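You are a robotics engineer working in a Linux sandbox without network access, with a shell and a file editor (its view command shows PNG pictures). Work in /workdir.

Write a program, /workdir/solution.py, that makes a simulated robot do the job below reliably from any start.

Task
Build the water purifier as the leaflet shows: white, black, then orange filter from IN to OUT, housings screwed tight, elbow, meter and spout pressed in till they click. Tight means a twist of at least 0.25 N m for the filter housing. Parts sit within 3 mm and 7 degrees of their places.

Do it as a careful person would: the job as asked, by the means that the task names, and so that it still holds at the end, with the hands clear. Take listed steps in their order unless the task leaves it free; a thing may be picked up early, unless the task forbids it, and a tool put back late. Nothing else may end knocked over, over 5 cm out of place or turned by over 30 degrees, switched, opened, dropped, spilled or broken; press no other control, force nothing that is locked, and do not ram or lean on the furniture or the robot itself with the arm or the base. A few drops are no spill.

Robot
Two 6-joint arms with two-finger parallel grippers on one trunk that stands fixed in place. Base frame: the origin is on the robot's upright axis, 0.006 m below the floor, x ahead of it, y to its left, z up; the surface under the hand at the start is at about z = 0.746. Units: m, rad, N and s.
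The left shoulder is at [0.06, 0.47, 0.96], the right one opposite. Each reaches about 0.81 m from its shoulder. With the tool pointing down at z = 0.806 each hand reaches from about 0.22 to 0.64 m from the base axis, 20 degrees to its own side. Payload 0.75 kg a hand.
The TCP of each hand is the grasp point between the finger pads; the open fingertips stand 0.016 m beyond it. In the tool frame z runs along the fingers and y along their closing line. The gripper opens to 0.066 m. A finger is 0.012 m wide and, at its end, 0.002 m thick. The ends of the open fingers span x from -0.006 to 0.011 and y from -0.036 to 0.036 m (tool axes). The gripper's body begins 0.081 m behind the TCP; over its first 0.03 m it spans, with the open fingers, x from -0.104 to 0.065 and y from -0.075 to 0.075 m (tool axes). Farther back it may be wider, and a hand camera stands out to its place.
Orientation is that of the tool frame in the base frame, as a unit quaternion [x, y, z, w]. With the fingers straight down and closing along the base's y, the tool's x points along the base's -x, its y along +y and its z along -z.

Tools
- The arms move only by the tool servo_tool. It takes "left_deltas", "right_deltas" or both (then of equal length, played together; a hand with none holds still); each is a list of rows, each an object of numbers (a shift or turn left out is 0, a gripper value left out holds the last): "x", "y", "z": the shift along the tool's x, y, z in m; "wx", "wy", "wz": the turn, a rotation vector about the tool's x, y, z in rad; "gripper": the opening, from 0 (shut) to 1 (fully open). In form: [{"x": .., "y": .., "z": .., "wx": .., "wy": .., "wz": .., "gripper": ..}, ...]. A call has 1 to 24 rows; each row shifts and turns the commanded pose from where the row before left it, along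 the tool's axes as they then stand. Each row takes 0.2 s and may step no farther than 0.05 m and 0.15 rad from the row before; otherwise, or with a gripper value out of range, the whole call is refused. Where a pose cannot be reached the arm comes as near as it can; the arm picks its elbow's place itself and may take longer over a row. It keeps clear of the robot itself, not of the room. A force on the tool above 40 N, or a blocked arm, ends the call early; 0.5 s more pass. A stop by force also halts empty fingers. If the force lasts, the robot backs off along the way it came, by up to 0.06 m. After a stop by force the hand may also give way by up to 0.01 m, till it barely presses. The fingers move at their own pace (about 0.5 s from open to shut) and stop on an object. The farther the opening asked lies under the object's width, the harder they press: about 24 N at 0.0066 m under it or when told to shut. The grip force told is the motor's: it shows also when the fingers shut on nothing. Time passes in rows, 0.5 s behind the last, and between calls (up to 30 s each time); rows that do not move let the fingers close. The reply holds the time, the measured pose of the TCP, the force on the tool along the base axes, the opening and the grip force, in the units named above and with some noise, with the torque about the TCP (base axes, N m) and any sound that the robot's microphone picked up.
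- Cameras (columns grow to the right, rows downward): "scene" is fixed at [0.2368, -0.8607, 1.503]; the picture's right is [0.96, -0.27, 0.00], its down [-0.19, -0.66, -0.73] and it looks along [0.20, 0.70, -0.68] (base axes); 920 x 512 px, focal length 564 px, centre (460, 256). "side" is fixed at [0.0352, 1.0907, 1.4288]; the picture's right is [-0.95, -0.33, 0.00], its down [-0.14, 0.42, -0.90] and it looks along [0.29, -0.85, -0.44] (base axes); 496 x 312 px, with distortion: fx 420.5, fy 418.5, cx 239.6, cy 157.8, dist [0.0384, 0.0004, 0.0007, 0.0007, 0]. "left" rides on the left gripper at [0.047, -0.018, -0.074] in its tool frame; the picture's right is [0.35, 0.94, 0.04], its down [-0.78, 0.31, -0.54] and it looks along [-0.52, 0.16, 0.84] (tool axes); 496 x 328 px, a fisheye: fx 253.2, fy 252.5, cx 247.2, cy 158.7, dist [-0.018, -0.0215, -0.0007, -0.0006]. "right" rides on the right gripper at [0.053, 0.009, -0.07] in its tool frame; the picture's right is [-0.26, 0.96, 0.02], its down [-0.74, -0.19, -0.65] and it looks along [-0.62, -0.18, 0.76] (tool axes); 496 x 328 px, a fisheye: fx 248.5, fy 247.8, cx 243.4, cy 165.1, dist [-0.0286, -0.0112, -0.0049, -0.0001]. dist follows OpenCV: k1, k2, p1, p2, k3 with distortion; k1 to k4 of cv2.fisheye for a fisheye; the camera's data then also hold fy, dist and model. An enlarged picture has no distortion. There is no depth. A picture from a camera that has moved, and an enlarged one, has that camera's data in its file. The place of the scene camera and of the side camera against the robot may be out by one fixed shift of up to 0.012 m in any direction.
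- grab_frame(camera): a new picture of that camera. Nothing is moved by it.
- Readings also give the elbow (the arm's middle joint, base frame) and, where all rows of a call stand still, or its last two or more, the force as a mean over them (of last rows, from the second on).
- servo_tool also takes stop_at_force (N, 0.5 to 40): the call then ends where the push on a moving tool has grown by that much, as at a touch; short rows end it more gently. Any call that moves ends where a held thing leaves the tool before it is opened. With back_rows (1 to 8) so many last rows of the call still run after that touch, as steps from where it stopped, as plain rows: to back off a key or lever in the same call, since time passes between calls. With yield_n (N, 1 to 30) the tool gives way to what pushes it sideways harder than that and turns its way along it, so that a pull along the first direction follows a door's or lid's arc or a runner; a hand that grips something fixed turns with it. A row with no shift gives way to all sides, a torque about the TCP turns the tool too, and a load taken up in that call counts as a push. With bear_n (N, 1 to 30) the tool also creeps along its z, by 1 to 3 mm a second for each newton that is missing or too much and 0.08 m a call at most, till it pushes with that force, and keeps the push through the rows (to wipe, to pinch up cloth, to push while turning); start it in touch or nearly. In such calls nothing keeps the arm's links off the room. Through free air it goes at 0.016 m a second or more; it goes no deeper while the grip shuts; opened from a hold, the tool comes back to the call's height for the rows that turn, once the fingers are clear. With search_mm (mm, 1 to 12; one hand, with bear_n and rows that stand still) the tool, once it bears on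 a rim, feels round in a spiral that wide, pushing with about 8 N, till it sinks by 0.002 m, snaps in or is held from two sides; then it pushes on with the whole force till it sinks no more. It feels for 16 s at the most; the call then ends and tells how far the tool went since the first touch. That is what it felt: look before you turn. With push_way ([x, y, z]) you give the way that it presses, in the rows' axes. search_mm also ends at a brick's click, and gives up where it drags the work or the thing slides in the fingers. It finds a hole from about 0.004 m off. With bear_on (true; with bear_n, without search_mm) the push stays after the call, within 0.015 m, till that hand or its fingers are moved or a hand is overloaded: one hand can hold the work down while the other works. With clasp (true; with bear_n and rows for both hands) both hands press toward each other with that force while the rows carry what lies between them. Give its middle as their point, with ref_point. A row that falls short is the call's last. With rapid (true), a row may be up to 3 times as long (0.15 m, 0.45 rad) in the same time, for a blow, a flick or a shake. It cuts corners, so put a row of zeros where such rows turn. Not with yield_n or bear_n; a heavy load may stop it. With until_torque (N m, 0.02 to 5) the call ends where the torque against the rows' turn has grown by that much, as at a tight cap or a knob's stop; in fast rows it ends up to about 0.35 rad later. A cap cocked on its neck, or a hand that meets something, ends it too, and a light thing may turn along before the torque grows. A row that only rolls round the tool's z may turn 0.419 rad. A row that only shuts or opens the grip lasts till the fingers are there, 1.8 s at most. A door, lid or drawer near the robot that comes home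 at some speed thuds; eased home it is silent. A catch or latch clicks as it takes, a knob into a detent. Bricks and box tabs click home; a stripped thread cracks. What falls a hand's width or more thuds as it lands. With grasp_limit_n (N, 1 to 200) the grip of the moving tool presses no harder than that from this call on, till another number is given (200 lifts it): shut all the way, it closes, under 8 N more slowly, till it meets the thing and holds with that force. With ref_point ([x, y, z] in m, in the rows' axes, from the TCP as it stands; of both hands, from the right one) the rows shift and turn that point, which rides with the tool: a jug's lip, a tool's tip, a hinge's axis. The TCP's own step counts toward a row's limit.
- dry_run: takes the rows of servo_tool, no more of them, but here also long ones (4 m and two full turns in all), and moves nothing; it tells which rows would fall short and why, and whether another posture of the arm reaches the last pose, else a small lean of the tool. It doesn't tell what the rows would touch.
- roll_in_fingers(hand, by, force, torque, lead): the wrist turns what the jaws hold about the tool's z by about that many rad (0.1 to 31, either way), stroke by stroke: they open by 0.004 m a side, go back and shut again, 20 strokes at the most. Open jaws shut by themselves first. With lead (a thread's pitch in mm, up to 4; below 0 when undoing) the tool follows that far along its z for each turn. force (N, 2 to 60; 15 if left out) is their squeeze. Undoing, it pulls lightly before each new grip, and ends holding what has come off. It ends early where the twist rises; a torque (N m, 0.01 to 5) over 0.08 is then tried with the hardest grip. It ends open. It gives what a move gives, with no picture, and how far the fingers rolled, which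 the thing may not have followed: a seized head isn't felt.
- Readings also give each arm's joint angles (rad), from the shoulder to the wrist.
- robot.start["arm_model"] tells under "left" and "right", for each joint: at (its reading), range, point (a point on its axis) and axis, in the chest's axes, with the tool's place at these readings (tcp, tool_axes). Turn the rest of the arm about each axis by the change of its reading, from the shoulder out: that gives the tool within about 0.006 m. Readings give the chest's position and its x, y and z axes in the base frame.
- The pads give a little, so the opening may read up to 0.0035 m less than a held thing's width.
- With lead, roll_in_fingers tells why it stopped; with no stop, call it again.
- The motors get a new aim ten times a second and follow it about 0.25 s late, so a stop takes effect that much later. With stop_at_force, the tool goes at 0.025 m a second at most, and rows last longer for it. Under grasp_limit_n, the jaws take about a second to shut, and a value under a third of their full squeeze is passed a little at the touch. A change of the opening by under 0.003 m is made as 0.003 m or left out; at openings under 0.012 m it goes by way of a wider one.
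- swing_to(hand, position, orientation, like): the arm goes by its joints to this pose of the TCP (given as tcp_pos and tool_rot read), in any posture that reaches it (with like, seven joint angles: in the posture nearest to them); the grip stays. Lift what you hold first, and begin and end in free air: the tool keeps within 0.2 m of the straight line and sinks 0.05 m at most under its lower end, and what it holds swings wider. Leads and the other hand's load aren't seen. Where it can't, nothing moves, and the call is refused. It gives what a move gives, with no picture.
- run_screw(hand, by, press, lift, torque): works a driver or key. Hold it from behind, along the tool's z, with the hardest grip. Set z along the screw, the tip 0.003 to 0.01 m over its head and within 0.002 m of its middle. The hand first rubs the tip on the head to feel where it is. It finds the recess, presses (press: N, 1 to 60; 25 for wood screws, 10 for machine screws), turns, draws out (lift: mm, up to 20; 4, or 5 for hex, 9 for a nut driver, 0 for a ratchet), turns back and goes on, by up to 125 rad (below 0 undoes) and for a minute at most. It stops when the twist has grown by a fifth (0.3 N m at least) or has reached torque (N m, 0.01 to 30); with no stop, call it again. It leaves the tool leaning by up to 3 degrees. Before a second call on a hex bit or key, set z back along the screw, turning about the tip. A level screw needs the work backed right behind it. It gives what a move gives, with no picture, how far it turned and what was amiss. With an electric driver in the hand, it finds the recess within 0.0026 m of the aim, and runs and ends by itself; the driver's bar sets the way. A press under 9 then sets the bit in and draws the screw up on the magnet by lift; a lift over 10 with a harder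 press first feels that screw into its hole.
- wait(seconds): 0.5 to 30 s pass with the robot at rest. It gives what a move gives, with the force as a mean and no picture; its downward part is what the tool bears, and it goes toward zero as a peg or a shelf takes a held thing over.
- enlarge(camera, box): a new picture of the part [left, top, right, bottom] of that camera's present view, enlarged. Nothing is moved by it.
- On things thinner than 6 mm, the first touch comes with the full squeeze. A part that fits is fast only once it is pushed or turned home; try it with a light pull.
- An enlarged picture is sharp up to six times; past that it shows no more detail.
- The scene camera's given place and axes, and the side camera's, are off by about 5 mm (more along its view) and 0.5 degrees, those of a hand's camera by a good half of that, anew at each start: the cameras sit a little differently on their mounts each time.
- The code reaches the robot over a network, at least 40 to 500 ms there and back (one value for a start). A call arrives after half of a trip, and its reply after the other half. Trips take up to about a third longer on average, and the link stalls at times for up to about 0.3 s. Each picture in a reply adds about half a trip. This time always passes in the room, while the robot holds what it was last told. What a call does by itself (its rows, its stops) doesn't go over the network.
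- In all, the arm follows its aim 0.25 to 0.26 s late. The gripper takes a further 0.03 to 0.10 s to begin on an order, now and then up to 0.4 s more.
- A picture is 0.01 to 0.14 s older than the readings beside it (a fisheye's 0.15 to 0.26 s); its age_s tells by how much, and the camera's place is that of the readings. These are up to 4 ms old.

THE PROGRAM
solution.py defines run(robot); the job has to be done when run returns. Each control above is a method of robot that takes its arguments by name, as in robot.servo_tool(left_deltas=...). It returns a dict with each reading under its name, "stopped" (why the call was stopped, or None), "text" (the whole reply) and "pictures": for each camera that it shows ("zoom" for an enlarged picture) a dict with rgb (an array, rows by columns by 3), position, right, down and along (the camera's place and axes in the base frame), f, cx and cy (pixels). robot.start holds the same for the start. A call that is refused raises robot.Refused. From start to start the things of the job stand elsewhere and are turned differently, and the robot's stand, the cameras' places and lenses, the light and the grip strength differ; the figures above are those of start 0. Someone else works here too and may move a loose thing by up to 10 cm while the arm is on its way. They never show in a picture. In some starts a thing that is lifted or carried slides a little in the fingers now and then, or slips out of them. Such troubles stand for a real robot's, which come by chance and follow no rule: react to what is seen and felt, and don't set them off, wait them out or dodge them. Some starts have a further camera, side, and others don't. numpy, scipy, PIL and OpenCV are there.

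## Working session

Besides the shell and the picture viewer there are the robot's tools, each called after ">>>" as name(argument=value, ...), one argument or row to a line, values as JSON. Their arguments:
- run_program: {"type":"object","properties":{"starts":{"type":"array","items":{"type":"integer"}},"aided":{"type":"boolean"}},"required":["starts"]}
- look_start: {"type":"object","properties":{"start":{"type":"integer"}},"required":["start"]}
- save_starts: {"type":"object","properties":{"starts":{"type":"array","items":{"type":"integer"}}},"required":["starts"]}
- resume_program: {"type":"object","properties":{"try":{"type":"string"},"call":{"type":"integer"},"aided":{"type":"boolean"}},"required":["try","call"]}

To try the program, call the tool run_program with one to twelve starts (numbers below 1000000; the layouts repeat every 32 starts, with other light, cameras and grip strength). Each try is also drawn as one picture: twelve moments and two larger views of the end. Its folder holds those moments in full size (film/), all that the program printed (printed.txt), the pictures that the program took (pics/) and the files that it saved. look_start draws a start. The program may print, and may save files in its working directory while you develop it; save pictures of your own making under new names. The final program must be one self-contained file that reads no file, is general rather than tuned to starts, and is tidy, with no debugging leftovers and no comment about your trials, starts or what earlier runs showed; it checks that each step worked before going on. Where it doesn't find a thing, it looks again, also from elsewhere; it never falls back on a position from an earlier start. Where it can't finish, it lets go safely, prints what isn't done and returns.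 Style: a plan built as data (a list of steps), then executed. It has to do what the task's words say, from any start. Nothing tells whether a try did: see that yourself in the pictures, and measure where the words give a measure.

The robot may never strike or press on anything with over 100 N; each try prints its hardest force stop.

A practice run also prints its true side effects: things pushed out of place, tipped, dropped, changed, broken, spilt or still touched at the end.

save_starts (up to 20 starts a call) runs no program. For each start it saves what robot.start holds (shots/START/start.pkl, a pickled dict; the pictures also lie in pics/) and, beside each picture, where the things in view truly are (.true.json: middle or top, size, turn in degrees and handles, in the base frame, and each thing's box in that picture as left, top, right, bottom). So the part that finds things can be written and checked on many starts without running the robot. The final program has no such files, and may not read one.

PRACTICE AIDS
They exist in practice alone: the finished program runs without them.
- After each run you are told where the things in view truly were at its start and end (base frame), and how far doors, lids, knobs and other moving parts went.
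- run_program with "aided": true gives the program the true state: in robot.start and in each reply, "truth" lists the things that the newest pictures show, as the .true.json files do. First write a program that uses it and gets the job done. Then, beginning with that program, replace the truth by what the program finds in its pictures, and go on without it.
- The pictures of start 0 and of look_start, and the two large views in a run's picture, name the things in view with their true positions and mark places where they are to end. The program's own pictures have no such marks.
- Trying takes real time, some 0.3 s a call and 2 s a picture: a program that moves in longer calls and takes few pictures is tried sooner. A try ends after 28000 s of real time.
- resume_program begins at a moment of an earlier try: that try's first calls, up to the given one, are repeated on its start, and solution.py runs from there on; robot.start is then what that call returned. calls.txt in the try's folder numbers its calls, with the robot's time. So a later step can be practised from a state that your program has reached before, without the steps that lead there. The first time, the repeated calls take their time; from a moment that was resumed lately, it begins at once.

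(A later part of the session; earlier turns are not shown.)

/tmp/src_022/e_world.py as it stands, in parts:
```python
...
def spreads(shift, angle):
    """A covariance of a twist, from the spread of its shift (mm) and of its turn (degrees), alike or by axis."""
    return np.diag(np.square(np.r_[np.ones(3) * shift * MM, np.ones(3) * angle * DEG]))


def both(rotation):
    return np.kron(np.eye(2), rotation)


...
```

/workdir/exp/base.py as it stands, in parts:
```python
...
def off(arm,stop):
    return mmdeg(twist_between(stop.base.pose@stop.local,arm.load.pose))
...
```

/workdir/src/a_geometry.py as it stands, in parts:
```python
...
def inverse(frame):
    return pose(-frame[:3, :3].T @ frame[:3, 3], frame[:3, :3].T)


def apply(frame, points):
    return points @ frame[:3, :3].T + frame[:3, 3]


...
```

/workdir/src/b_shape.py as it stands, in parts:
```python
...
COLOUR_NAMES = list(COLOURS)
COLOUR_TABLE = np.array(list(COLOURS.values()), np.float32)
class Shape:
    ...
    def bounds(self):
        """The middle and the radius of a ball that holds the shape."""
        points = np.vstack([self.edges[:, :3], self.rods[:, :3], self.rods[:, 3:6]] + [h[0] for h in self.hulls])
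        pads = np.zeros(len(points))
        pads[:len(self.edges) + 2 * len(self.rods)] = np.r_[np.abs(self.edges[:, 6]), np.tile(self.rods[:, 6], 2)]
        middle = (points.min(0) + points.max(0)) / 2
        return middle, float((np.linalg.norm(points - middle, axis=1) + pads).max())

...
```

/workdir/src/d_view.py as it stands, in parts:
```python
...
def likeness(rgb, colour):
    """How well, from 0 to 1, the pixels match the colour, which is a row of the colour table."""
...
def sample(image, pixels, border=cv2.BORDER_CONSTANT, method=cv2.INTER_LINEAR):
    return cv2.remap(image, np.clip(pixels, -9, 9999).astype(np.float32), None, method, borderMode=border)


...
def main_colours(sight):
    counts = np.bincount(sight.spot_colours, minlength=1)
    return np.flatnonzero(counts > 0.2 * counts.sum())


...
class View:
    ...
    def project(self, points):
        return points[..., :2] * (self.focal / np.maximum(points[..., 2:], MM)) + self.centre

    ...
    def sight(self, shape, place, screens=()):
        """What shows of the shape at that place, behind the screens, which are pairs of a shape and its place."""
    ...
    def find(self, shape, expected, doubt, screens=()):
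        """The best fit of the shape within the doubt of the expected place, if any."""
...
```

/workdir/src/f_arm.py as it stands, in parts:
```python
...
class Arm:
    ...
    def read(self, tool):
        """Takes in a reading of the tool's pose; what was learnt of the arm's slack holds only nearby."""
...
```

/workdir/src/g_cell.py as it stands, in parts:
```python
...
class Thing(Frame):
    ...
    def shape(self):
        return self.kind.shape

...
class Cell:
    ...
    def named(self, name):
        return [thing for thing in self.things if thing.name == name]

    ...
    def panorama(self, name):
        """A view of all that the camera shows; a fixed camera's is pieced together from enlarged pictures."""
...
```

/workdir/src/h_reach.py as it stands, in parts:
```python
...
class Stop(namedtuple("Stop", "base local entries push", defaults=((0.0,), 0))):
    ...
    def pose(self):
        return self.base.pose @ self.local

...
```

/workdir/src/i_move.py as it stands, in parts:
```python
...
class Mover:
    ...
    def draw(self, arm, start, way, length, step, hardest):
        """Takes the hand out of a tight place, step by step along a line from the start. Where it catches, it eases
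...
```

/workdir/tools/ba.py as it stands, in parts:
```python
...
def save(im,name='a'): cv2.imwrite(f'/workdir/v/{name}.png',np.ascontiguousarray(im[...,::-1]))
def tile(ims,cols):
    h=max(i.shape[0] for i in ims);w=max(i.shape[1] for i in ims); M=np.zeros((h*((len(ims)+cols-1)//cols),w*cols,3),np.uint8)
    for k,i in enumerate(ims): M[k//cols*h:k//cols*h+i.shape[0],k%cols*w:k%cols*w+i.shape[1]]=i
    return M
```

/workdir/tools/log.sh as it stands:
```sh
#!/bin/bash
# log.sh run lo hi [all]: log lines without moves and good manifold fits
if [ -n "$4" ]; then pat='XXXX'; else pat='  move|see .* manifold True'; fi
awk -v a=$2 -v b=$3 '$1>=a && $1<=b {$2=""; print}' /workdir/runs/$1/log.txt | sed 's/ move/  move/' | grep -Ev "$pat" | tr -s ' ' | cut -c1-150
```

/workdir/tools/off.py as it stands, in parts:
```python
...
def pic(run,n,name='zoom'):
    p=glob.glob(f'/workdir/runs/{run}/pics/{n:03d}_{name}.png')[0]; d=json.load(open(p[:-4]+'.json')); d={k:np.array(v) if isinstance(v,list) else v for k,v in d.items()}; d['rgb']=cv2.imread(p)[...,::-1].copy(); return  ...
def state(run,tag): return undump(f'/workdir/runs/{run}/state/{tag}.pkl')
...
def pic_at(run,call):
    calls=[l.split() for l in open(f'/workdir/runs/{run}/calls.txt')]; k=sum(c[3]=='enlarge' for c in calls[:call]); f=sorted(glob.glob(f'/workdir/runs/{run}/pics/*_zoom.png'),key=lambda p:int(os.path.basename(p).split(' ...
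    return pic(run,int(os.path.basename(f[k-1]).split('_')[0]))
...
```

```bash
cd /workdir && cat src/c_models.py && cat tools/lib.py && ls runs/038_start109/state | tr '\n' ' ' && sed -n 15,30p runs/038_start109/calls.txt && ls runs/038_start109/pics | head -5
```

```text
def manifold_shape():
    """Its frame: at the foot of the middle boss, x away from the ports, y toward IN, z up."""
    shape, edge = Shape(3.0), 6.3
    shape.colour = "white"
    corners = [(-96.2, -143.7), (36.2, -143.7), (36.2, 143.7), (-96.2, 143.7)]
    levels = (-edge, edge - 30)
    for level in levels:
        shape.loop([(*corner, level) for corner in corners], edge)
    for corner in corners:
        shape.line((*corner, levels[0]), (*corner, levels[1]), edge)
    shape.hull([np.add((*corner, level), edge * unit(way)) for corner in corners for level in levels
                for way in itertools.product((-1, 0, 1), repeat=3) if any(way)])
    shape.paint([(x, y, 0) for x in (-32, 32) for y in (-130, -45, 45, 130)])
    for (x, y, top), colour in zip(PORTS.values(), ("green", "any", "blue")):
        shape.colour = "white"
        shape.drum(13, 0, top - 4, (x, y, 0), rims=(True, False), painted=False)
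        shape.colour = colour
        shape.drum(12, top - 4, top, (x, y, 0), painted=False)
        shape.circle((x, y, top), 8.2)
        shape.paint(ring_of((x, y, top), 10, Z, 6))
    shape.colour = "grey"
    for y in BOSSES.values():
        shape.drum(24.5, 0, 14, (0, y, 0), painted=False)
        shape.face(22.5, 16, 2, (0, y, 0), painted=0)
        shape.drum(7, 16, 32, (0, y, 0), rims=(False, True), painted=False)
    for end in (1, -1):
        shape.hull(list(itertools.product((-44, -16), (140 * end, 170 * end), (-30, -24))))
    return shape


def ring_shape():
    shape = Shape(3.0)
    shape.colour = "red"
    shape.circle((0, 0, 2.5), 27.3, Z, 2.6)
    centres = ring_of((0, 0, 2.5), 27.3, Z, 16)
    for a, b in zip(centres, np.roll(centres, 1, axis=0)):
        shape.rod(a, b, 2.2)
    shape.paint(centres + 2 * Z)
    return shape


def filter_shape(colour):
    shape = Shape(2.5)
    shape.colour = colour
    shape.drum(19, 6, 89, rims=(False, False))
    shape.colour = "grey"
    for low, end in ((0, 0), (89, 95)):
        shape.drum(19.5, low, low + 6, painted=False)
        shape.circle((0, 0, end), 8.5)
        shape.paint(ring_of((0, 0, end), 14, Z, 6))
    return shape


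def plug_shape():
    shape = Shape(2.0, top_lit=True)
    shape.colour = "yellow"
    shape.face(6.1, 0, 1, axis=-Z)
    shape.drum(7.1, 1, 8.5, rims=(True, False), painted=False)
    shape.drum(12, 8.5, 16)
    shape.rod((0, 0, 16), (0, 0, 17), 11)
    shape.paint(np.vstack([ring_of((0, 0, 17), 7, Z, 6), ring_of((0, 0, 8.5), 9.5, Z, 4)]))
    return shape


def insert_shape(colour, shiny=False):
    shape = Shape(1.5, top_lit=shiny)
    shape.colour = "any" if shiny else colour
    shape.drum(6.1, 1, 17, painted=False)
    shape.colour = colour
    for height in (6, 12):
        shape.paint(ring_of((0, 0, height), 6.1, Z, 10))
    shape.face(5.2, 18, 1)
    shape.face(5.2, 0, 1, axis=-Z)
    return shape


def meter_shape():
    shape = Shape(2.0)
    shape.colour = "brass"
    shape.drum(6, 0, 17, rims=(True, False))
    shape.drum(9.3, 17, 27.2, rims=(True, False), painted=False)
    shape.paint(ring_of((0, 0, 0), 3, Z, 3))
    shape.colour = "black"
    shape.drum(19, 27.2, 40.3)
    shape.paint(ring_of((0, 0, 27.2), 14, Z, 4))
    shape.colour = "white"
    shape.face(16.5, 41.7, 1.4)
    return shape


def bend(radius, height, angle, count):
    angles = np.linspace(0, angle, count)
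    return np.c_[radius * (1 - np.cos(angles)), 0 * angles, height + radius * np.sin(angles)]


def elbow_shape():
    shape = Shape(2.0)
    shape.colour = "green"
    shape.drum(6.1, 0, 16.8, rims=(True, False))
    shape.drum(9.5, 16.8, 23.8)
    shape.drum(8.5, 23.8, 32.2, rims=(False, False))
    shape.pipe(bend(8.5, 32.2, np.pi / 2, 9), 8.5)
    shape.drum(8.5, 8.5, 20.3, (0, 0, 40.7), X, rims=(False, True))
    shape.colour = "white"
    shape.drum(7, 20.3, 24.4, (0, 0, 40.7), X, rims=(False, True))
    return shape


def spout_shape():
    shape = Shape(2.5)
    shape.drum(6, 0, 17, rims=(True, False))
    shape.drum(9.5, 17, 24)
    shape.drum(5.9, 24, 84.1, rims=(False, False))
    shape.pipe(bend(24.9, 84.1, np.pi, 25), 5.9)
    shape.drum(5.9, 69.1, 84.1, (49.8, 0, 0), rims=(True, False))
    return shape


def housing_shape():
    shape = Shape(3.5)
    shape.drum(28.5, 16, 100, rims=(False, False))
    shape.colour = "blue"
    shape.drum(29.4, 0, 16)
    shape.circle((0, 0, 0), 26.4)
    shape.drum(29.3, 100, 120)
    shape.face(26.3, 123, 3)
    return shape


def holder_shape():
    shape = Shape(3.0)
    shape.colour = "wood"
    shape.block((-22, 22), (-85, 85), (0, 5))
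    for y in HOLDER_SOCKETS:
        shape.drum(13, 5, 23, (0, y, 0), painted=False)
        shape.circle((0, y, 23), 6.5)
        shape.paint(ring_of((0, y, 23), 9.5, Z, 4))
    return shape


def rack_shape():
    shape = Shape(5.0)
    shape.colour = "wood"
    shape.block((-30, 30), (-125, 125), (0, 4.5))
    for x in (-14, 14):
        shape.block((x - 3.8, x + 3.8), (-125, 125), (4.5, RACK_HEIGHT))
        shape.paint([(x, y, RACK_HEIGHT) for y in (-90, -45, 0, 45, 90)])
    return shape


def leaflet_shape():
    """The board leans back from its foot, which lies along y."""
    shape, up = Shape(12.0), np.array([np.sin(30 * DEG), 0, np.cos(30 * DEG)])
    shape.colour = "white"
    corners = [y * Y + rise * up + 3 * Z for y, rise in ((-210, 0), (210, 0), (210, 297), (-210, 297))]
    shape.loop(corners)
    shape.hull(corners + [(150, y, 0) for y in (-170, 170)])
    shape.paint([y * Y + rise * up + 4 * Z for y, rise in itertools.product((-202, 202), (20, 100, 180, 280))])
    return shape


def fingers_shape(opening):
    """Both fingers in the tool's frame, at an opening in mm."""
    shape = Shape(1.5)
    shape.colour = "black"
    for side in (1, -1):
        corners = (FINGER + (0, opening / 2, 0)) * (1, side, 1)
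        for a, b in ((0, 1), (1, 4), (2, 5)):
            shape.line(corners[a], corners[b])
        shape.hull(corners)
        shape.paint((np.array([(3, 1.2, 5), (0, 2.2, -5), (6, 2.2, -5)]) + (0, opening / 2, 0)) * (1, side, 1))
    return shape


BOSSES = {"white": 90, "black": 0, "orange": -90}
PORTS = {"IN": (-78, 125, 38), "METER": (-78, 45, 20), "OUT": (-78, -125, 38)}
HOLDER_SOCKETS = (-60, 0, 60)
SOCKET_FLOOR = 7
RACK_HEIGHT = 13.8
MANIFOLD_HEIGHT, TAB_HEIGHT = 30, 6
# Corners of a finger, with y counted outward from half the opening.
FINGER = np.array([(8.45, 0, 16.3), (-1.55, 0, 16.3), (8.45, 1.4, 16.3), (-1.55, 1.4, 16.3), (-18.3, 4.7, -29.7),
                   (14.5, 15.3, -14.7), (19.6, 7, -40), (19, 26, -40), (-21, 6, -40), (-21, 14, -40)])

# A place for the fingers: the point between the pads (mm), the width there, how far that point lies from the
# fingertips, how much it is disliked, the way that the fingers close (None: any way across the part's axis), and the
# height on the part that fingers from above must not pass.
Grip = namedtuple("Grip", "point width bite cost closing floor", defaults=(0, None, None))
# A kind of thing: what points down as it stands or lies, the likeliest first; the ways in which it may be put down;
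# whether it is round; and the poses, in its own frame, in which it looks much the same.
Kind = namedtuple("Kind", "shape downs relays grips round twins", defaults=((-Z,), (), (), False, ()))

FILTER_GRIPS = (Grip((0, 0, 83), 38.5, 10), Grip((0, 0, 65), 38, 10, 0.4))
HOUSING_GRIPS = (Grip((0, 0, 110), 58.6, 10), Grip((0, 0, 85), 57, 10, 0.2), Grip((0, 0, 110), 58.6, 5, 0.8),
                 Grip((0, 0, 35), 57, 5, 1.2), Grip((0, 0, 9), 58.6, 6, 1.5))
PLUG_GRIPS = (Grip((0, 0, 13), 24, 3, floor=9.5),)
INSERT_GRIPS = (Grip((0, 0, 13.5), 12, 4, floor=8),)
ELBOW_GRIPS = (Grip((8, 0, 36.5), 33, 3.5, 0, X), Grip((0, 0, 32), 17, 6, 0, Y))
SPOUT_GRIPS = (Grip((0, 0, 33), 11.8, 6, floor=25.5), Grip((0, 0, 50), 11.8, 6, 0.6), Grip((0, 0, 76), 11.8, 8, 1.2))
ELBOW_DOWNS = (Y - 0.05 * Z, -Y - 0.05 * Z)
ELBOW_TWINS = [pose(0.0407 * Z, turn(np.pi * unit(axis))) @ pose(-0.0407 * Z) for axis in (X, Z, X - Z)]
UPENDED = turn(np.pi * X)
KINDS = {
    "manifold": Kind(manifold_shape()),
    "leaflet": Kind(leaflet_shape()),
    "holder": Kind(holder_shape()),
    "rack": Kind(rack_shape()),
    "ring": Kind(ring_shape(), (-Z,), (-Z,), (Grip((0, 27.3, 2.5), 5, 2.5, floor=0),), True),
    **{f"{colour} filter": Kind(filter_shape(colour), (-Z, X), (-Z,), FILTER_GRIPS, True) for colour in BOSSES},
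    "plug": Kind(plug_shape(), (-Z, Z, X - 0.55 * Z, X), (-Z,), PLUG_GRIPS, True, (pose(0.017 * Z, UPENDED),)),
    "housing": Kind(housing_shape(), (X, -Z, Z), (-Z, X), HOUSING_GRIPS, True, (pose(0.123 * Z, UPENDED),)),
    "strainer": Kind(insert_shape("grey", shiny=True), (-Z, X), (-Z,), INSERT_GRIPS, True),
    "restrictor": Kind(insert_shape("purple"), (-Z, X), (-Z,), INSERT_GRIPS, True),
    "meter": Kind(meter_shape(), (-Z, Z, X - 0.48 * Z, X), (-Z,), (Grip((0, 0, 34), 38, 7),), True),
    "elbow": Kind(elbow_shape(), ELBOW_DOWNS, ELBOW_DOWNS, ELBOW_GRIPS, False, ELBOW_TWINS),
    "spout": Kind(spout_shape(), (Y, -Y), (Y, -Y), SPOUT_GRIPS),
}


def resting(shape, down):
    """The pose of a shape that rests on the plane z = 0 with its middle over the origin."""
    rotation = turn_onto(unit(down), -Z)
    middle = rotation @ shape.bounds[0] * (abs(down[2]) < 1)
    lowest = min([(corners @ rotation[2]).min() for corners, _ in shape.hulls] or [(shape.skin @ rotation[2]).min()])
    return pose((-middle[0], -middle[1], -lowest), rotation)
import os; os.environ['OMP_NUM_THREADS']='1'; os.environ['OPENBLAS_NUM_THREADS']='1'
import sys,pickle,time,glob,json
for _f in LIB if 'LIB' in globals() else sorted(glob.glob('/workdir/src/[a-z]_*.py')): exec(compile(open(_f).read(),_f,'exec'))
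np.set_printoptions(precision=2,suppress=True,linewidth=200)
def load(run): return pickle.load(open(f'/workdir/runs/{run}/log.pkl','rb'))
def save(im,name='a'): cv2.imwrite(f'/workdir/v/{name}.png',np.ascontiguousarray(im[...,::-1]))
def tile(ims,cols):
    h=max(i.shape[0] for i in ims);w=max(i.shape[1] for i in ims); M=np.zeros((h*((len(ims)+cols-1)//cols),w*cols,3),np.uint8)
    for k,i in enumerate(ims): M[k//cols*h:k//cols*h+i.shape[0],k%cols*w:k%cols*w+i.shape[1]]=i
    return M
def draw(v,items,size=300,text='',crop=True,rgb=None):
    # items: list of (shape,place,screens)
    ss=[v.sight(*it) for it in items]; px=np.vstack([s.pixels for s in ss]); src=v.image.clip(0,255).astype(np.uint8) if rgb is None else rgb
    if crop and len(px): lo,hi=px.min(0),px.max(0); c=(lo+hi)/2; r=(hi-lo).max()*.6+6; w=h=size
    else: c=v.size/2; r=v.size.max()/2; w=size; h=int(size*v.size[1]/v.size.max())
    k=size/(2*r); off=np.array([w,h])/2-k*c
    im=cv2.warpAffine(src,np.array([[k,0,off[0]],[0,k,off[1]]]),(w,h),flags=cv2.INTER_CUBIC)
    for x,y in np.round(px*k+off).astype(int):
        if 0<=x<w-1 and 0<=y<h: im[y,x]=(255,0,255); im[y,x+1]=(255,255,0)
    for i,t in enumerate(text.split('\n')): cv2.putText(im,t,(2,12+12*i),0,.4,(0,255,255),1)
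    return im
s0.pkl s1.pkl s10.pkl s11.pkl s12.pkl s13.pkl s14.pkl s15.pkl s16.pkl s17.pkl s18.pkl s19.pkl s2.pkl s20.pkl s21.pkl s22.pkl s23.pkl s24.pkl s25.pkl s3.pkl s4.pkl s5.pkl s6.pkl s7.pkl s8.pkl s9.pkl 15 18.1 s enlarge
16 18.6 s enlarge
17 19.0 s enlarge
18 19.7 s enlarge
19 20.3 s enlarge
20 20.7 s enlarge
21 21.2 s enlarge
22 21.5 s enlarge
23 21.7 s enlarge
24 22.4 s enlarge
25 22.7 s enlarge
26 22.9 s enlarge
27 23.8 s enlarge
28 24.4 s enlarge
29 25.2 s enlarge
30 26.9 s enlarge
000_left.json
000_left.png
000_right.json
000_right.png
000_scene.json
```

```bash
cd /workdir && cat tools/dev.py | head -120; tools/log.sh 038_start109 0 145 | grep -v "see " | head -90
```

```text
# ---- development wrapper (not part of the final program)
import os, sys, time, pickle, types, traceback, resource, io, re
np.set_printoptions(precision=1, suppress=True, linewidth=220)
DEV = types.SimpleNamespace(log=open('log.txt', 'w', buffering=1), calls=0, t=0.0, pics=0, n=0, data=[], last=None, truth=None, words=None)
def dlog(*a): print('%4d %6.1f' % (DEV.calls, DEV.t), *a, file=DEV.log)
class Spy:
    def __init__(s, robot): s._r = robot; s.start = robot.start; s.Refused = robot.Refused
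    def __getattr__(s, name):
        if name.startswith('_'): raise AttributeError(name)
        f = getattr(s._r, name)
        def call(**k):
            DEV.calls += 1; r = f(**k); DEV.t = r.get('time', DEV.t); DEV.pics += name == 'enlarge'
            if 'time' in r: DEV.last = {a: b for a, b in r.items() if a not in ('pictures', 'truth')}
            if r.get('truth'): DEV.truth = r['truth']
            if r.get('stopped'): dlog('STOPPED', r['stopped'])
            if r.get('heard'): dlog('SOUND', r['heard'])
            return r
        return call
def overlay(v, shape, places, screens, text, size=360):
    ss = [v.sight(shape, p, screens) for p in places]; px = np.vstack([s.pixels for s in ss])
    if not len(px): return
    lo, hi = px.min(0), px.max(0); c = (lo + hi) / 2; r = (hi - lo).max() * .6 + 12; k = size / (2 * r); off = size / 2 - k * c
    im = cv2.warpAffine(v.image.clip(0, 255).astype(np.uint8), np.array([[k, 0, off[0]], [0, k, off[1]]]), (size, size), flags=cv2.INTER_CUBIC)
    for s, col in zip(ss, ((0, 255, 255), (255, 0, 255))):
        for x, y in np.round(s.pixels * k + off).astype(int):
            if 0 <= x < size - 1 and 0 <= y < size: im[y, x:x + 2] = col
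    cv2.putText(im, text, (2, 12), 0, .42, (255, 255, 0), 1); os.makedirs('fit', exist_ok=True); DEV.n += 1
    cv2.imwrite('fit/%04d_%03d.jpg' % (DEV.calls, DEV.n % 1000), im[..., ::-1], [cv2.IMWRITE_JPEG_QUALITY, 92])
def patch(cls, name):
    def deco(f):
        old = getattr(cls, name); setattr(cls, name, lambda *a, **k: f(old, *a, **k)); return f
    return deco
def mmdeg(t): return np.r_[t[:3] / MM, t[3:] / DEG]
@patch(View, 'find')
def _(old, v, shape, expected, doubt, screens=()):
    f = old(v, shape, expected, doubt, screens); DEV.fit = (f, shape, expected, screens); return f
@patch(View, 'find_any')
def _(old, v, shape, expected, doubt, screens, twins):
    f, twin = old(v, shape, expected, doubt, screens, twins); DEV.fit = (f, shape, expected @ twin, screens); DEV.twin = twin[:3, :3].trace() < 2; return f, twin
def _seen(cell, v, name, ok):
    cam = [n for n, c in cell.cameras.items() if c is v.camera][0]
    if DEV.fit is None: return
    f, shape, expected, screens = DEV.fit
    t = '%s %s %s%s' % (cam, name, ok, ' TWIN' * (name != 'fingers' and bool(DEV.twin))) + (' e%.2f c%.2f s%.2f' % (f.edge_share, f.colour_share, f.seen_share) if f else '')
    dlog('   see', t, mmdeg(twist_between(expected, f.pose)) if f else '')
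    overlay(v, shape, [expected] + ([f.pose] if f else []), screens, '%d ' % DEV.calls + t)
@patch(Cell, 'see')
def _(old, cell, v, thing):
    DEV.fit = None; ok = old(cell, v, thing); _seen(cell, v, thing.name, ok); return ok
@patch(Cell, 'see_fingers')
def _(old, cell, v, arm):
    DEV.fit = None; ok = old(cell, v, arm); _seen(cell, v, 'fingers', ok); return ok
@patch(Cell, 'search')
def _(old, cell, name, v, things, *a, **k):
    t = time.process_time(); old(cell, name, v, things, *a, **k)
    dlog('  search', name, things[0].name, '%d/%d' % (sum(bool(x.parent) for x in things), len(things)), '%.1fs' % (time.process_time() - t))
@patch(Mover, 'follow')
def _(old, w, arm, path, push=None, **k):
    q0 = arm.joints.read.copy(); off = arm.joints.offsets.copy(); s = arm.side
    try: r = old(w, arm, path, push, **k)
    except Trouble:
        dlog('  FAILMOVE', s, len(path), mmdeg(twist_between(tool_at(s, path[-1]), tool_at(s, arm.q))), 'dq', (arm.q - path[-1]) * 1e3, 'q', np.round(path[-1], 2).tolist(), 'F', DEV.last[s + '_contact_force']); raise
    dlog('  move', s, len(path), 'err', mmdeg(twist_between(tool_at(s, path[-1]), tool_at(s, arm.q))), 'F', np.array(r[s + '_contact_force']), 'T', r[s + '_wrist_torque'], 'op %.1f' % (arm.opening / MM), '' if push is None else 'push %s' % push)
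    DEV.data.append(dict(call=DEV.calls, side=s, q0=q0, path=path - off, q=arm.joints.read.copy(), cmd=arm.drive.command.copy(), push=push, F=r[s + '_contact_force'], T=r[s + '_wrist_torque'], load=arm.load and arm.load.name))
    return r
class _P(pickle.Pickler):
    def persistent_id(s, o):
        if isinstance(o, Spy): return 'robot'
        if isinstance(o, type) and globals().get(o.__name__) is o and o.__module__ == Cell.__module__: return o.__name__
class _U(pickle.Unpickler):
    def persistent_load(s, p): return s.robot if p == 'robot' else globals()[p]
def dump(worker, tag):
    lenses = worker.cell.lenses; worker.cell.lenses = {n: {**c, 'rgb': c['rgb'].shape} for n, c in lenses.items()}
    os.makedirs('state', exist_ok=True)
    with open('state/%s.pkl' % tag, 'wb') as f: _P(f).dump((worker, DEV.calls, DEV.last))
    worker.cell.lenses = lenses
def undump(path, robot=None):
    u = _U(open(path, 'rb')); u.robot = robot; worker, DEV.calls, DEV.last = u.load()
    worker.cell.lenses = {n: {**c, 'rgb': np.zeros(c['rgb'], np.uint8)} for n, c in worker.cell.lenses.items()}
    return worker
def finish():
    pickle.dump(DEV.data, open('moves.pkl', 'wb'))
    s = 'calls %d pics %d sim %.0fs cpu %.0fs mem %dMB' % (DEV.calls, DEV.pics, DEV.t, time.process_time(), resource.getrusage(0).ru_maxrss / 1024); dlog(s); print(s)
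import fcntl, ctypes
@patch(Cell, 'survey')
def _(old, cell, name, v, **k):
    if name in HANDS: return old(cell, name, v, **k)
    with open('/tmp/survey%d.lock' % (os.getpid() % 2), 'w') as f:
        fcntl.flock(f, fcntl.LOCK_EX); old(cell, name, v, **k); v.layers.clear(); ctypes.CDLL('libc.so.6').malloc_trim(0)

def P(x,y,z,yaw=0): return pose(np.array([x,y,z])*MM,turn(yaw*DEG*Z))
def rel(c,t):
    p=inverse(c.manifold.pose)@t.pose; return np.r_[p[:3,3]/MM,np.arcsin(p[:2,2].clip(-1,1))/DEG,yaw_of(p[:3,0])/DEG]
def snap(w,tag,point,radius=.06,cams=None):
    os.makedirs('snap',exist_ok=True)
    for name in cams or w.cell.fixed_cameras:
        v=w.cell.photo(name,point,radius)
        if v: cv2.imwrite('snap/%04d_%s_%s.jpg'%(DEV.calls,tag,name),v.image.clip(0,255).astype(np.uint8)[...,::-1])
def tilt_of(h): return np.arccos(np.clip(-h[2,2],-1,1))/DEG
@patch(Trouble,'__init__')
def _(old,e,text): old(e,text); dlog('TROUBLE',text); DEV.troubles.append('%d:%s'%(DEV.calls,text.replace('the ','')[:60]))
DEV.troubles=[]
_next_leg=next_leg
def next_leg(cell,things,goal,*a):
    t=time.process_time(); cost,leg=_next_leg(cell,things,goal,*a)
    dlog('LEG',things[0].name,'%.1f'%cost,'%.1fs'%(time.process_time()-t),*([leg.arm.side,'held' if leg.arm.load else '','tilt %.0f>%.0f'%(tilt_of(leg.thing.pose@leg.hold.frame),tilt_of(leg.stop.pose@leg.hold.frame)),'w%.0f'%(leg.hold.width/MM),'from',leg.thing.middle/MM,'to',leg.stop.local[:3,3]/MM,'yaw %.0f'%(yaw_of(leg.stop.local[:3,0])/DEG),leg.last] if leg else []))
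    return cost,leg
@patch(Mover,'glide')
def _(old,w,arm,hand,push=None):
    r=old(w,arm,hand,push)
    if arm.load and norm((arm.load.pose-w.cell.manifold.pose)[:2,3])<.16: dlog('      at',rel(w.cell,arm.load))
    return r
@patch(Mover,'set_opening')
def _(old,w,arm,o):
    old(w,arm,o)
    if o==0: DEV.shut=arm.opening
@patch(Handler,'close_on')
def _(old,w,leg):
    d=mmdeg(twist_between(pose(),inverse(leg.thing.pose@leg.hold.frame)@leg.arm.hand.pose))
0 STEP 0 look over the table
7 search scene manifold 1/1 3.2s
7 LOCATED manifold True None [481.6 -59.4 778.7] [-0. 0. 1.]
14 search scene leaflet 1/1 0.3s
17 search scene housing 3/3 1.1s
18 search scene white filter 1/1 0.3s
19 search scene black filter 1/1 0.3s
20 search scene orange filter 1/1 0.2s
23 search scene ring 3/3 0.3s
23 search scene meter 0/1 0.1s
26 search scene plug 3/3 0.4s
27 search scene elbow 1/1 0.8s
28 search scene restrictor 1/1 0.2s
29 search scene strainer 1/1 0.5s
30 search scene holder 1/1 1.6s
43 search side meter 0/1 0.3s
43 STEP 1 learn the errors of the left arm
58 search left meter 0/1 0.3s
63 search left meter 0/1 0.3s
68 search left meter 0/1 0.3s
72 search left meter 0/1 0.3s
72 STEP 2 learn the errors of the right arm
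88 search right meter 0/1 0.1s
91 search right meter 0/1 0.1s
94 search right meter 0/1 0.2s
98 search right meter 0/1 0.2s
98 STEP 3 find the remaining parts
103 search scene meter 0/1 2.3s
112 search side meter 0/1 2.6s
117 search left meter 0/1 4.8s
121 search left meter 0/1 7.5s
124 search left meter 0/1 4.1s
128 search left meter 0/1 7.6s
132 search right meter 0/1 3.0s
136 search right meter 0/1 3.4s
139 search right meter 0/1 3.6s
143 search right meter 0/1 3.1s
143 MISSING ['meter']
143 STEP 4 lay a ring round the white filter's boss
143 LEG ring 2.4 3.9s right tilt 35>35 w5 from [335.2 26.2 756.5] to [ 0. 90. 17.] yaw 30 True
```

View /workdir/runs/038_start109/pics/000_scene.png

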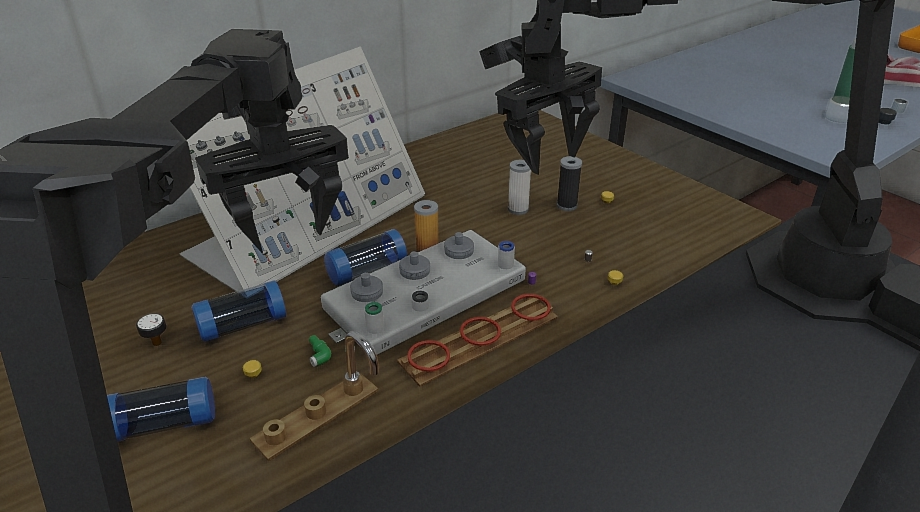

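```bash
cd /workdir && sed -n 120,200p tools/dev.py; cat > /tmp/t1.py <<'E'
exec(open('/workdir/tools/off.py').read())
run='038_start109'
w=state(run,'s1'); c=w.cell
calls=[l.split() for l in open(f'/workdir/runs/{run}/calls.txt')]
print([ (x[0],x[3]) for x in calls[:14]])
for n in range(1,16):
    p=pic(run,n); print(n,p['rgb'].shape,p['position'],p['f'],p['cx'],p['cy'])
E
python3 /tmp/t1.py
```

```text
    d=mmdeg(twist_between(pose(),inverse(leg.thing.pose@leg.hold.frame)@leg.arm.hand.pose))
    try: old(w,leg)
    finally: dlog('CLOSED',leg.thing.name,'op %.1f of %.1f'%(DEV.shut/MM,leg.hold.width/MM),d)
@patch(Handler,'see_load')
def _(old,w,arm,*a):
    b=inverse(arm.load.local); r=old(w,arm,*a); dlog('  INHAND',arm.load.name,mmdeg(twist_between(b,inverse(arm.load.local)))); return r
@patch(Finder,'see_at')
def _(old,w,t,*a):
    r=old(w,t,*a); dlog('SEEN',t.name,r,rel(w.cell,t) if t.parent else None); return r
@patch(Builder,'swivel')
def _(old,w,leg,a,b,push=None,**k):
    r,got=old(w,leg,a,b,push,**k)
    if push is not None: dlog('TURN %.0f>%.0f got %.1f'%(a/DEG,b/DEG,got/DEG),leg.arm.side,'tilt %.0f'%tilt_of(leg.arm.hand.pose),'T',r[leg.arm.side+'_wrist_torque'])
    return r,got
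@patch(Finder,'locate')
def _(old,w,t,*a):
    r=old(w,t,*a); dlog('LOCATED',t.name,r,t.last_seen/MM if t.last_seen is not None else None,*([t.middle/MM,t.pose[:3,2]] if r else [])); return r
def loud(action):
    def f(*a):
        try: return action(*a)
        except Trouble: raise
        except Exception as e:
            dlog('EXCEPTION',traceback.format_exc()[-900:]); DEV.troubles.append('%d:EXC %s'%(DEV.calls,str(e)[:80])); raise
    return f
def run_steps(robot,steps,w=None,final=True,first=0):
    w=w or Builder(Spy(robot)); res='DONE'
    try:
        for i,step in enumerate(steps,first):
            dlog('STEP',i,step.words); m=attempt(w,step._replace(action=loud(step.action))); dump(w,'s%d'%i)
            if i==3: dlog('MISSING',[t.name for t in w.cell.things if not t.parent])
            if m: res='FAILED %d %s'%(i,step.words); attempt(w,WITHDRAW); break
    except Exception: res='CRASH '+traceback.format_exc()[-500:]; dump(w,'crash')
    dlog(res); print(res,'|'.join(DEV.troubles)[:600])
    if final: snap(w,'end',apply(w.cell.manifold.pose,np.array([-.03,0,.05])),.19)
    finish(); return w
[('1', 'servo_tool'), ('2', 'servo_tool'), ('3', 'enlarge'), ('4', 'enlarge'), ('5', 'enlarge'), ('6', 'enlarge'), ('7', 'enlarge'), ('8', 'enlarge'), ('9', 'enlarge'), ('10', 'enlarge'), ('11', 'enlarge'), ('12', 'enlarge'), ('13', 'enlarge'), ('14', 'enlarge')]Traceback (most recent call last):
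  File "/tmp/t1.py", line 7, in <module>
    p=pic(run,n); print(n,p['rgb'].shape,p['position'],p['f'],p['cx'],p['cy'])
  File "<string>", line 5, in pic
IndexError: list index out of range
```

```bash
cd /workdir && ls runs/038_start109/pics | head -40 | tr '\n' ' '; ls runs/038_start109/pics | wc -l; cat > /tmp/t1.py <<'E'
exec(open('/workdir/tools/off.py').read())
run='038_start109'
w=state(run,'s2'); c=w.cell
# rebuild the scene panorama of calls 100..103
import itertools
class R:
    Refused=Exception
    def __init__(s,n): s.n=n
    def enlarge(s,camera,box):
        p=pic_at(run,s.n); s.n+=1; return {'pictures':{'zoom':p}}
calls=[l.split() for l in open(f'/workdir/runs/{run}/calls.txt')]
print([ (x[0],x[3][:3]) for x in calls[96:115]])
E
python3 /tmp/t1.py
```

```text
000_left.json 000_left.png 000_right.json 000_right.png 000_scene.json 000_scene.png 000_side.json 000_side.png 005_zoom.json 005_zoom.png 006_zoom.json 006_zoom.png 007_zoom.json 007_zoom.png 008_zoom.json 008_zoom.png 009_zoom.json 009_zoom.png 010_zoom.json 010_zoom.png 011_zoom.json 011_zoom.png 012_zoom.json 012_zoom.png 014_zoom.json 014_zoom.png 015_zoom.json 015_zoom.png 016_zoom.json 016_zoom.png 017_zoom.json 017_zoom.png 018_zoom.json 018_zoom.png 019_zoom.json 019_zoom.png 020_zoom.json 020_zoom.png 021_zoom.json 021_zoom.png 1174
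[('97', 'enl'), ('98', 'enl'), ('99', 'ser'), ('100', 'enl'), ('101', 'enl'), ('102', 'enl'), ('103', 'enl'), ('104', 'enl'), ('105', 'enl'), ('106', 'enl'), ('107', 'enl'), ('108', 'enl'), ('109', 'enl'), ('110', 'enl'), ('111', 'enl'), ('112', 'enl'), ('113', 'ser'), ('114', 'ser'), ('115', 'ser')]
```

```bash
cd /workdir && cat > /tmp/t1.py <<'E'
exec(open('/workdir/tools/off.py').read())
run='038_start109'
w=state(run,'s2'); c=w.cell
class R:
    Refused=Exception
    def __init__(s,n): s.n=n
    def enlarge(s,camera,box):
        p=pic_at(run,s.n); s.n+=1; return {'pictures':{'zoom':p}}
m=c.named('meter')[0]
ims=[]
for name,n in (('scene',100),('side',104)):
    c.robot=R(n); v=c.panorama(name)
    place=pose(np.array([.615,.323,0.]))
    tc=inverse(v.camera.pose)@c.table.pose
    d=spreads(np.array([8,8,.3]),np.array([.1,.1,0])); sp=both(tc[:3,:3])
    f=v.find(m.shape,tc@place,sp@d@sp.T)
    print(name,f.edge_share,f.colour_share,f.seen_share,(inverse(tc)@f.pose)[:3,3])
    s=v.sight(m.shape,f.pose)
    px=sample(v.image,v.project(s.spots)[None])[0]
    for p,cc in zip(px,s.spot_colours):
        l=np.log(p+12); print(COLOUR_NAMES[cc],p.round(),(l[0]-l[1]).round(2),(l[2]-l[1]).round(2),np.log(p.mean()+12).round(2),likeness(p,COLOUR_TABLE[cc]).round(2))
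    print([COLOUR_NAMES[k] for k in main_colours(s)],COLOUR_NAMES[m.shape.chief_colour])
    ims.append(draw(v,[(m.shape,f.pose,())])); 
    px=v.project(apply(f.pose,m.shape.bounds[0])).astype(int); ims.append(cv2.resize(v.image[px[1]-50:px[1]+50,px[0]-50:px[0]+50].astype(np.uint8),(300,300),interpolation=cv2.INTER_CUBIC))
save(tile(ims,4))
E
python3 /tmp/t1.py
```

```text
scene 0.11583729013047418 0.0057116053 1.0 [ 0.6  0.3 -0. ]
brass [32. 32. 31.] 0.01 -0.0 3.77 0.02
brass [32. 31. 32.] 0.01 0.02 3.78 0.02
brass [32. 33. 33.] -0.02 0.0 3.79 0.02
brass [31. 31. 32.] -0.0 0.01 3.78 0.02
black [30. 31. 30.] -0.01 -0.01 3.75 0.91
black [31. 31. 32.] -0.0 0.0 3.77 0.9
black [31. 30. 30.] 0.03 -0.01 3.74 0.96
black [33. 33. 33.] 0.01 0.01 3.81 0.9
white [33. 33. 32.] -0.0 -0.01 3.8 0.01
white [34. 33. 32.] 0.02 -0.02 3.81 0.01
white [33. 33. 33.] 0.0 -0.0 3.81 0.01
white [32. 32. 31.] 0.0 -0.01 3.77 0.01
white [33. 32. 32.] 0.02 -0.0 3.79 0.01
white [33. 32. 32.] 0.02 0.0 3.79 0.01
['white', 'black', 'brass'] black
side 0.5119415398292445 0.01438926 1.0 [ 0.6  0.3 -0. ]
brass [47. 48. 52.] -0.02 0.06 4.11 0.01
brass [48. 51. 54.] -0.05 0.05 4.14 0.01
brass [55. 57. 59.] -0.04 0.03 4.24 0.01
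brass [57. 60. 63.] -0.04 0.03 4.28 0.01
brass [60. 63. 67.] -0.04 0.04 4.32 0.01
black [ 56.  88. 125.] -0.38 0.32 4.62 0.0
black [51. 71. 99.] -0.27 0.3 4.45 0.01
black [64. 76. 94.] -0.14 0.19 4.5 0.03
black [53. 64. 79.] -0.15 0.19 4.35 0.06
black [39. 34. 29.] 0.11 -0.11 3.83 0.99
white [162. 167. 165.] -0.03 -0.01 5.17 0.93
white [165. 169. 168.] -0.02 -0.0 5.19 0.93
white [164. 168. 166.] -0.02 -0.01 5.18 0.94
white [165. 171. 170.] -0.03 -0.0 5.2 0.91
white [140. 143. 146.] -0.02 0.02 5.05 0.86
white [162. 166. 166.] -0.02 0.0 5.17 0.92
['white', 'black', 'brass'] black
```

View /workdir/v/a.png

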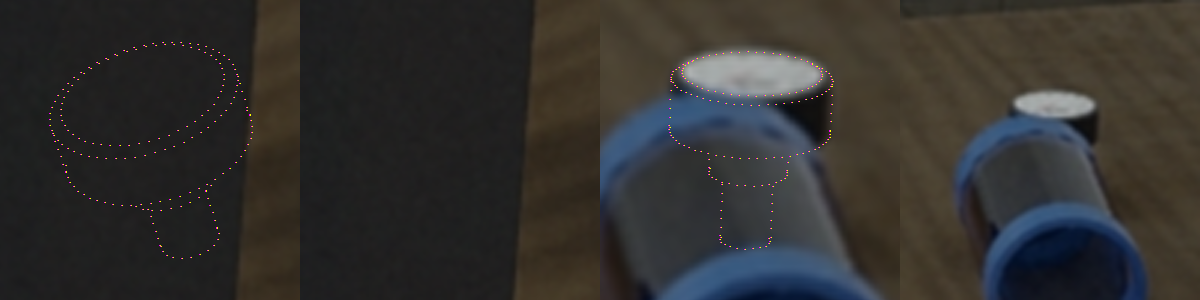

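```bash
cd /workdir && cat src/i_move.py src/k_run.py
```

```text
# ------------------------------------------------------------------------------------------------------ moving

def trimmed(trim, aside, most):
    """A sideways correction of the aim, once the hand is found so far aside of its line."""
    return np.clip(trim - unit(aside) * max(norm(aside) - MM, 0), -most, most)


class Mover:
    """Moves the arms, one at a time."""

    def __init__(self, robot):
        self.robot, self.cell = robot, Cell(robot)
        self.parkings = {side: parking(self.cell, arm) for side, arm in self.cell.arms.items()}

    def servo(self, arm, rows, **options):
        """Plays the rows up to their end or a stop; gives the last reply."""
        for first in range(0, len(rows), 24):
            held_at = arm.opening
            reply = self.robot.servo_tool(**{f"{arm.side}_deltas": rows[first:first + 24]}, **options)
            self.cell.read(reply)
            if reply["stopped"]:
                arm.drive.lose_command(arm.joints.read)
            if arm.work:
                heard = str(reply.get("heard"))
                arm.work.clicked = "pop" not in heard and (arm.work.clicked or "snap" in heard or "click" in heard)
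            if arm.load and (arm.opening < 0.3 * held_at or "left the tool" in (reply["stopped"] or "")):
                thing, arm.load, arm.way_out = arm.load, None, (0, BACKING * Z)
                thing.lose()
                raise Trouble(f"the {thing.name} slipped out of the fingers")
            if reply["stopped"]:
                break
        return reply

    def follow(self, arm, path, push=None, **options):
        """Takes the arm through the postures: in touch and pushing down that hard, or else in free air, where it goes
        back a little along its way if it is held up."""
        before = arm.joints.read
        path = np.clip(path, LOWEST - 0.08, HIGHEST + 0.08) - arm.joints.offsets
        reply = self.servo(arm, arm.drive.rows(before, path, push or 0) + [{}], **options)
        if push is None and (reply["stopped"] or not arm.drive.learn(before, arm.joints.read)):
            passed = np.vstack([before, path[:np.abs(path - arm.joints.read).sum(1).argmin()]])
            self.servo(arm, arm.drive.rows(arm.joints.read, passed[:-3:-1], 0) + [{}])
            raise Trouble(f"something held the {arm.side} arm up")
        return reply

    def glide(self, arm, hand, push=None):
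        """Takes the hand to that frame while its load's foot, or else the hand itself, goes straight."""
        guide = arm.load.local if arm.load else pose()
        path = straight(arm, arm.hand.pose @ guide, hand @ guide, inverse(guide))
        if path is None:
            raise Trouble(f"the {arm.side} arm cannot go straight there")
        return self.follow(arm, path, push)

    def set_opening(self, arm, opening):
        self.servo(arm, [{"gripper": float(np.clip(opening / FULL_OPENING, 0, 1))}])

    def draw(self, arm, start, way, length, step, hardest):
        """Takes the hand out of a tight place, step by step along a line from the start. Where it catches, it eases
        off, is steered back to the line and pulls harder. Gives the start as it had to be aimed at."""
        trim, pull, gone = np.zeros(3), 0, 0
        while gone < length:
            self.glide(arm, shifted(start, (gone + step) * way + trim), -pull)
            moved = (arm.hand.pose - start)[:3, 3]
            before, gone = gone, moved @ way
            trim = trimmed(trim, moved - gone * way, 5 * MM)
            if gone - before < step / 5:
                self.glide(arm, shifted(start, (gone - MM) * way + trim), 0)
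                if pull >= hardest:
                    raise Trouble(f"the {arm.side} hand is caught")
                pull += 6
        return shifted(start, trim)

    def open_to(self, arm, opening):
        """Opens the fingers at least so wide, and tells whether they got there; they give way to what they meet."""
        if arm.opening < opening - 3 * MM:
            self.set_opening(arm, opening)
            if arm.opening < opening - 2 * MM:
                self.set_opening(arm, arm.opening - MM)
                return False
        return True

    def back_off(self, arm):
        """Opens the fingers, unless they carry something, and takes them away from what they were at."""
        if arm.way_out and not arm.load:
            (opening, shift), arm.way_out, start = arm.way_out, None, arm.hand.pose
            self.open_to(arm, opening)
            self.glide(arm, shifted(self.draw(arm, start, unit(shift), 0.018, 0.013, 24), shift), 0)

    def park(self, *arms):
        for arm in arms:
            if np.abs(arm.q - self.parkings[arm.side]).max() > 0.25:
                self.follow(arm, route(self.cell, arm, self.parkings[arm.side], 0.9))

    def park_both(self):
        self.park(*self.cell.arms.values())

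    def travel(self, arm, goal):
        self.park(*(other for other in self.cell.arms.values() if other is not arm))
        self.follow(arm, route(self.cell, arm, goal, 0.7 if arm.load else 0.9))


# ----------------------------------------------------------------------------------------------------- finding

class Finder(Mover):
    """Finds the things, and finds them again."""

    def survey(self):
        """Finds the manifold, aligns the fixed cameras by it, and looks through them for all else."""
        cell = self.cell
        if not (cell.manifold.parent or self.locate(cell.manifold)):
            raise Trouble("the manifold was not found")
        self.park_both()
        cell.watch(cell.manifold, cell.fixed_cameras)
        for name in cell.fixed_cameras:
            if len(cell.known) < len(cell.things):
                cell.survey(name, cell.panorama(name))

    def calibrate(self, side):
        """Learns the errors of an arm and of its camera from views of the manifold and of the fingers."""
        cell, arm, good = self.cell, self.cell.arms[side], 0
        point = apply(cell.manifold.pose, np.array([-0.03, 0.04 if side == "left" else -0.04, 0]))
        for i, goal in enumerate(viewpoints(cell, arm, point, 7)):
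            self.set_opening(arm, FULL_OPENING if i % 2 == 0 else 40 * MM)
            self.travel(arm, goal)
            view = cell.panorama(side)
            if i < 4:
                cell.see_fingers(view, arm)
            good += bool(cell.see(view, cell.manifold))
            if good > 3:
                cell.survey(side, view)
        if good < 4:
            raise Trouble(f"the {side} hand's camera did not see the manifold often enough")

    def stations(self, point, count, across=None):
        """Brings the nearer hand's camera to places from which it faces the point; gives its name at each."""
        arm = self.cell.arms[min(HANDS, key=lambda side: norm(SHOULDERS[side] - point))]
        for goal in viewpoints(self.cell, arm, point, count, across):
            self.set_opening(arm, FULL_OPENING)
            self.travel(arm, goal)
            yield arm.side

    def views(self, last_seen):
        """Views that may show a missing thing, the likeliest first, each with the region to search."""
        cell, level = self.cell, self.cell.table.pose[2, 3]
        if last_seen is not None:
            for name in self.stations(np.r_[last_seen[:2], level], 2):
                yield name, cell.panorama(name), (last_seen, 0.14)
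        self.park_both()
        for name in cell.fixed_cameras:
            yield name, cell.panorama(name), None
        for y, x in itertools.product((0.1, 0.4, -0.15, -0.5), (0.38, 0.68)):
            for name in self.stations(np.array([x, y, level]), 1):
                yield name, cell.panorama(name), (np.array([x, y]), 0.22)

    def see_in_port(self, thing, local):
        """Tells whether a bent fitting is seen near that pose on the manifold. One view may mistake its turn, so it is
        looked at from five sides, and the median of what they tell is taken."""
        cell, twists = self.cell, []
        thing.set(cell.manifold, local, PORT_DOUBT)
        self.park_both()
        stations = self.stations(thing.middle, 5 - len(cell.fixed_cameras), thing.pose[:3, 1])
        for name in itertools.chain(cell.fixed_cameras, stations):
            if any(cell.watch(thing, [name], [cell.manifold], 0.08)):
                twists.append(twist_between(local, thing.local))
            thing.set(cell.manifold, local, PORT_DOUBT)
        if len(twists) > 1:
            thing.set(cell.manifold, nudged(local, np.median(twists, axis=0)), spreads(0.4, np.array([0.5, 0.5, 0.8])))
        return len(twists) > 1

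    def see_at(self, thing, base, local):
        """Tells whether the thing is seen near that pose on the base; if not, it counts as lost."""
        cell = self.cell
        thing.set(base, local, rest_doubt(thing.kind, local, 3, 4) if base is cell.table else SEAT_DOUBT)
        near = [side for side in HANDS if norm(cell.cameras[side].pose[:3, 3] - thing.middle) < 0.45]
        if base is cell.table:
            seen = any(cell.watch(thing, near)) or any(cell.watch(thing, cell.fixed_cameras))
        elif thing.kind.round:
            seen = any(cell.watch(thing, near + cell.fixed_cameras, [base], max(0.05, thing.shape.bounds[1] + 0.02)))
        else:
            seen = self.see_in_port(thing, local)
        if not seen:
            thing.lose()
        return seen

    def locate(self, thing, guess=None):
        """Looks for a lost thing at the guess (a base and a pose on it) and in every way that it may rest."""
        cell = self.cell
        for name, view, near in self.views(thing.last_seen):
            if guess:
                self.see_at(thing, *guess)
            if not thing.parent and thing.name in FITTINGS:
                if not cell.holder.parent:
                    cell.search(name, view, [cell.holder], (-Z,), near)
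                cell.search_sockets(name, view, thing)
            if not thing.parent:
                cell.search(name, view, [thing], thing.kind.downs, near, (0, MANIFOLD_HEIGHT))
            if thing.parent:
                return True
        thing.blanks.clear()
        return False

    def find_the_rest(self):
        """Looks from elsewhere for the parts that the first views did not show."""
        cell, views = self.cell, self.views(None)
        while cell.missing and (found := next(views, None)):
            cell.survey(*found[:2], any_face=True)
        cell.mark_ground()


# ---------------------------------------------------------------------------------------------------- the plan

Step = namedtuple("Step", "words action arguments", defaults=((),))


def on_boss(part, colour, height, entries, release, push):
    return Seat(part, "manifold", (0, BOSSES[colour], height), 0, entries, release, push)


def in_port(part, port, yaw, depth, release_depth, push):
    x, y, top = PORTS[port]
    return Seat(part, "manifold", (x, y, top - depth), yaw, (top,), top - release_depth, push)


RING_STEPS = [Step(f"lay a ring round the {colour} filter's boss", Builder.place,
                   [on_boss("ring", colour, 0, (17,), 17, 0)]) for colour in BOSSES]
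FILTER_STEPS = [Step(f"set the {colour} filter on its spigot", Builder.place,
                     [on_boss(f"{colour} filter", colour, 16, (32,), 16, 12)]) for colour in BOSSES]
PLUG_STEPS = [Step(f"push a plug into the {colour} filter", Builder.place,
                   [Seat("plug", f"{colour} filter", (0, 0, 86.5), 0, (95,), 86.5, 24)]) for colour in BOSSES]
MIDDLE_FIRST = ("black", "white", "orange")
UPRIGHT_STEPS = [Step(f"see that the {colour} filter stands upright", Builder.straighten,
                      [on_boss(f"{colour} filter", colour, 16, (32,), 16, 6)]) for colour in MIDDLE_FIRST]
HOUSING_STEPS = [Step(f"screw a housing tight over the {colour} filter", Builder.screw_on,
                      [on_boss("housing", colour, 5, (120, 16), 11, 4)]) for colour in MIDDLE_FIRST]
PORT_STEPS = [
    Step("put the strainer into IN", Builder.place, [in_port("strainer", "IN", 0, 38, 7, 0)]),
    Step("put the restrictor into OUT", Builder.place, [in_port("restrictor", "OUT", 0, 38, 7, 0)]),
    Step("click the elbow into IN", Builder.click_in, [in_port("elbow", "IN", 90, 17, 17, 30)]),
    Step("click the meter into its port", Builder.click_in, [in_port("meter", "METER", 0, 17, 17, 30)]),
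    Step("click the spout into OUT", Builder.click_in, [in_port("spout", "OUT", 180, 17, 17, 30)]),
]
SPOUT_AHEAD = Step("bring the spout over early if the meter would bar its way", Builder.stand_loosely,
                   [PORT_STEPS[4].arguments[0].loosely, PORT_STEPS[3].arguments[0]])
SEATS = [step.arguments[0] for step in FILTER_STEPS + PLUG_STEPS + HOUSING_STEPS + PORT_STEPS]
SET_ASIDE = Step("set aside the parts that would get out of reach", Builder.set_aside, [SEATS])
WITHDRAW = Step("take the hands away", Builder.withdraw)
PLAN = [
    Step("look over the table", Builder.survey),
    *(Step(f"learn the errors of the {side} arm", Builder.calibrate, [side]) for side in HANDS),
    Step("find the remaining parts", Builder.find_the_rest),
    *RING_STEPS,
    SET_ASIDE,
    *FILTER_STEPS,
    *PLUG_STEPS,
    SET_ASIDE,
    *itertools.chain(*zip(UPRIGHT_STEPS, HOUSING_STEPS)),
    *PORT_STEPS[:3],
    SPOUT_AHEAD,
    *PORT_STEPS[3:],
    WITHDRAW,
]
ATTEMPTS = 12


def attempt(builder, step):
    """Does the step, again after each mishap; gives the last mishap if it could not be done."""
    mishap = None
    for _ in range(ATTEMPTS):
        try:
            builder.free_hands()
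            step.action(builder, *step.arguments)
            return None
        except Exception as trouble:
            mishap = trouble
    return mishap


def run(robot):
    builder = Builder(robot)
    for done, step in enumerate(PLAN):
        mishap = attempt(builder, step)
        if mishap:
            attempt(builder, WITHDRAW)
            print(f"Stopped, because {mishap}. Not done: {'; '.join(step.words for step in PLAN[done:-1])}.")
            return
    print("The purifier is built.")
```

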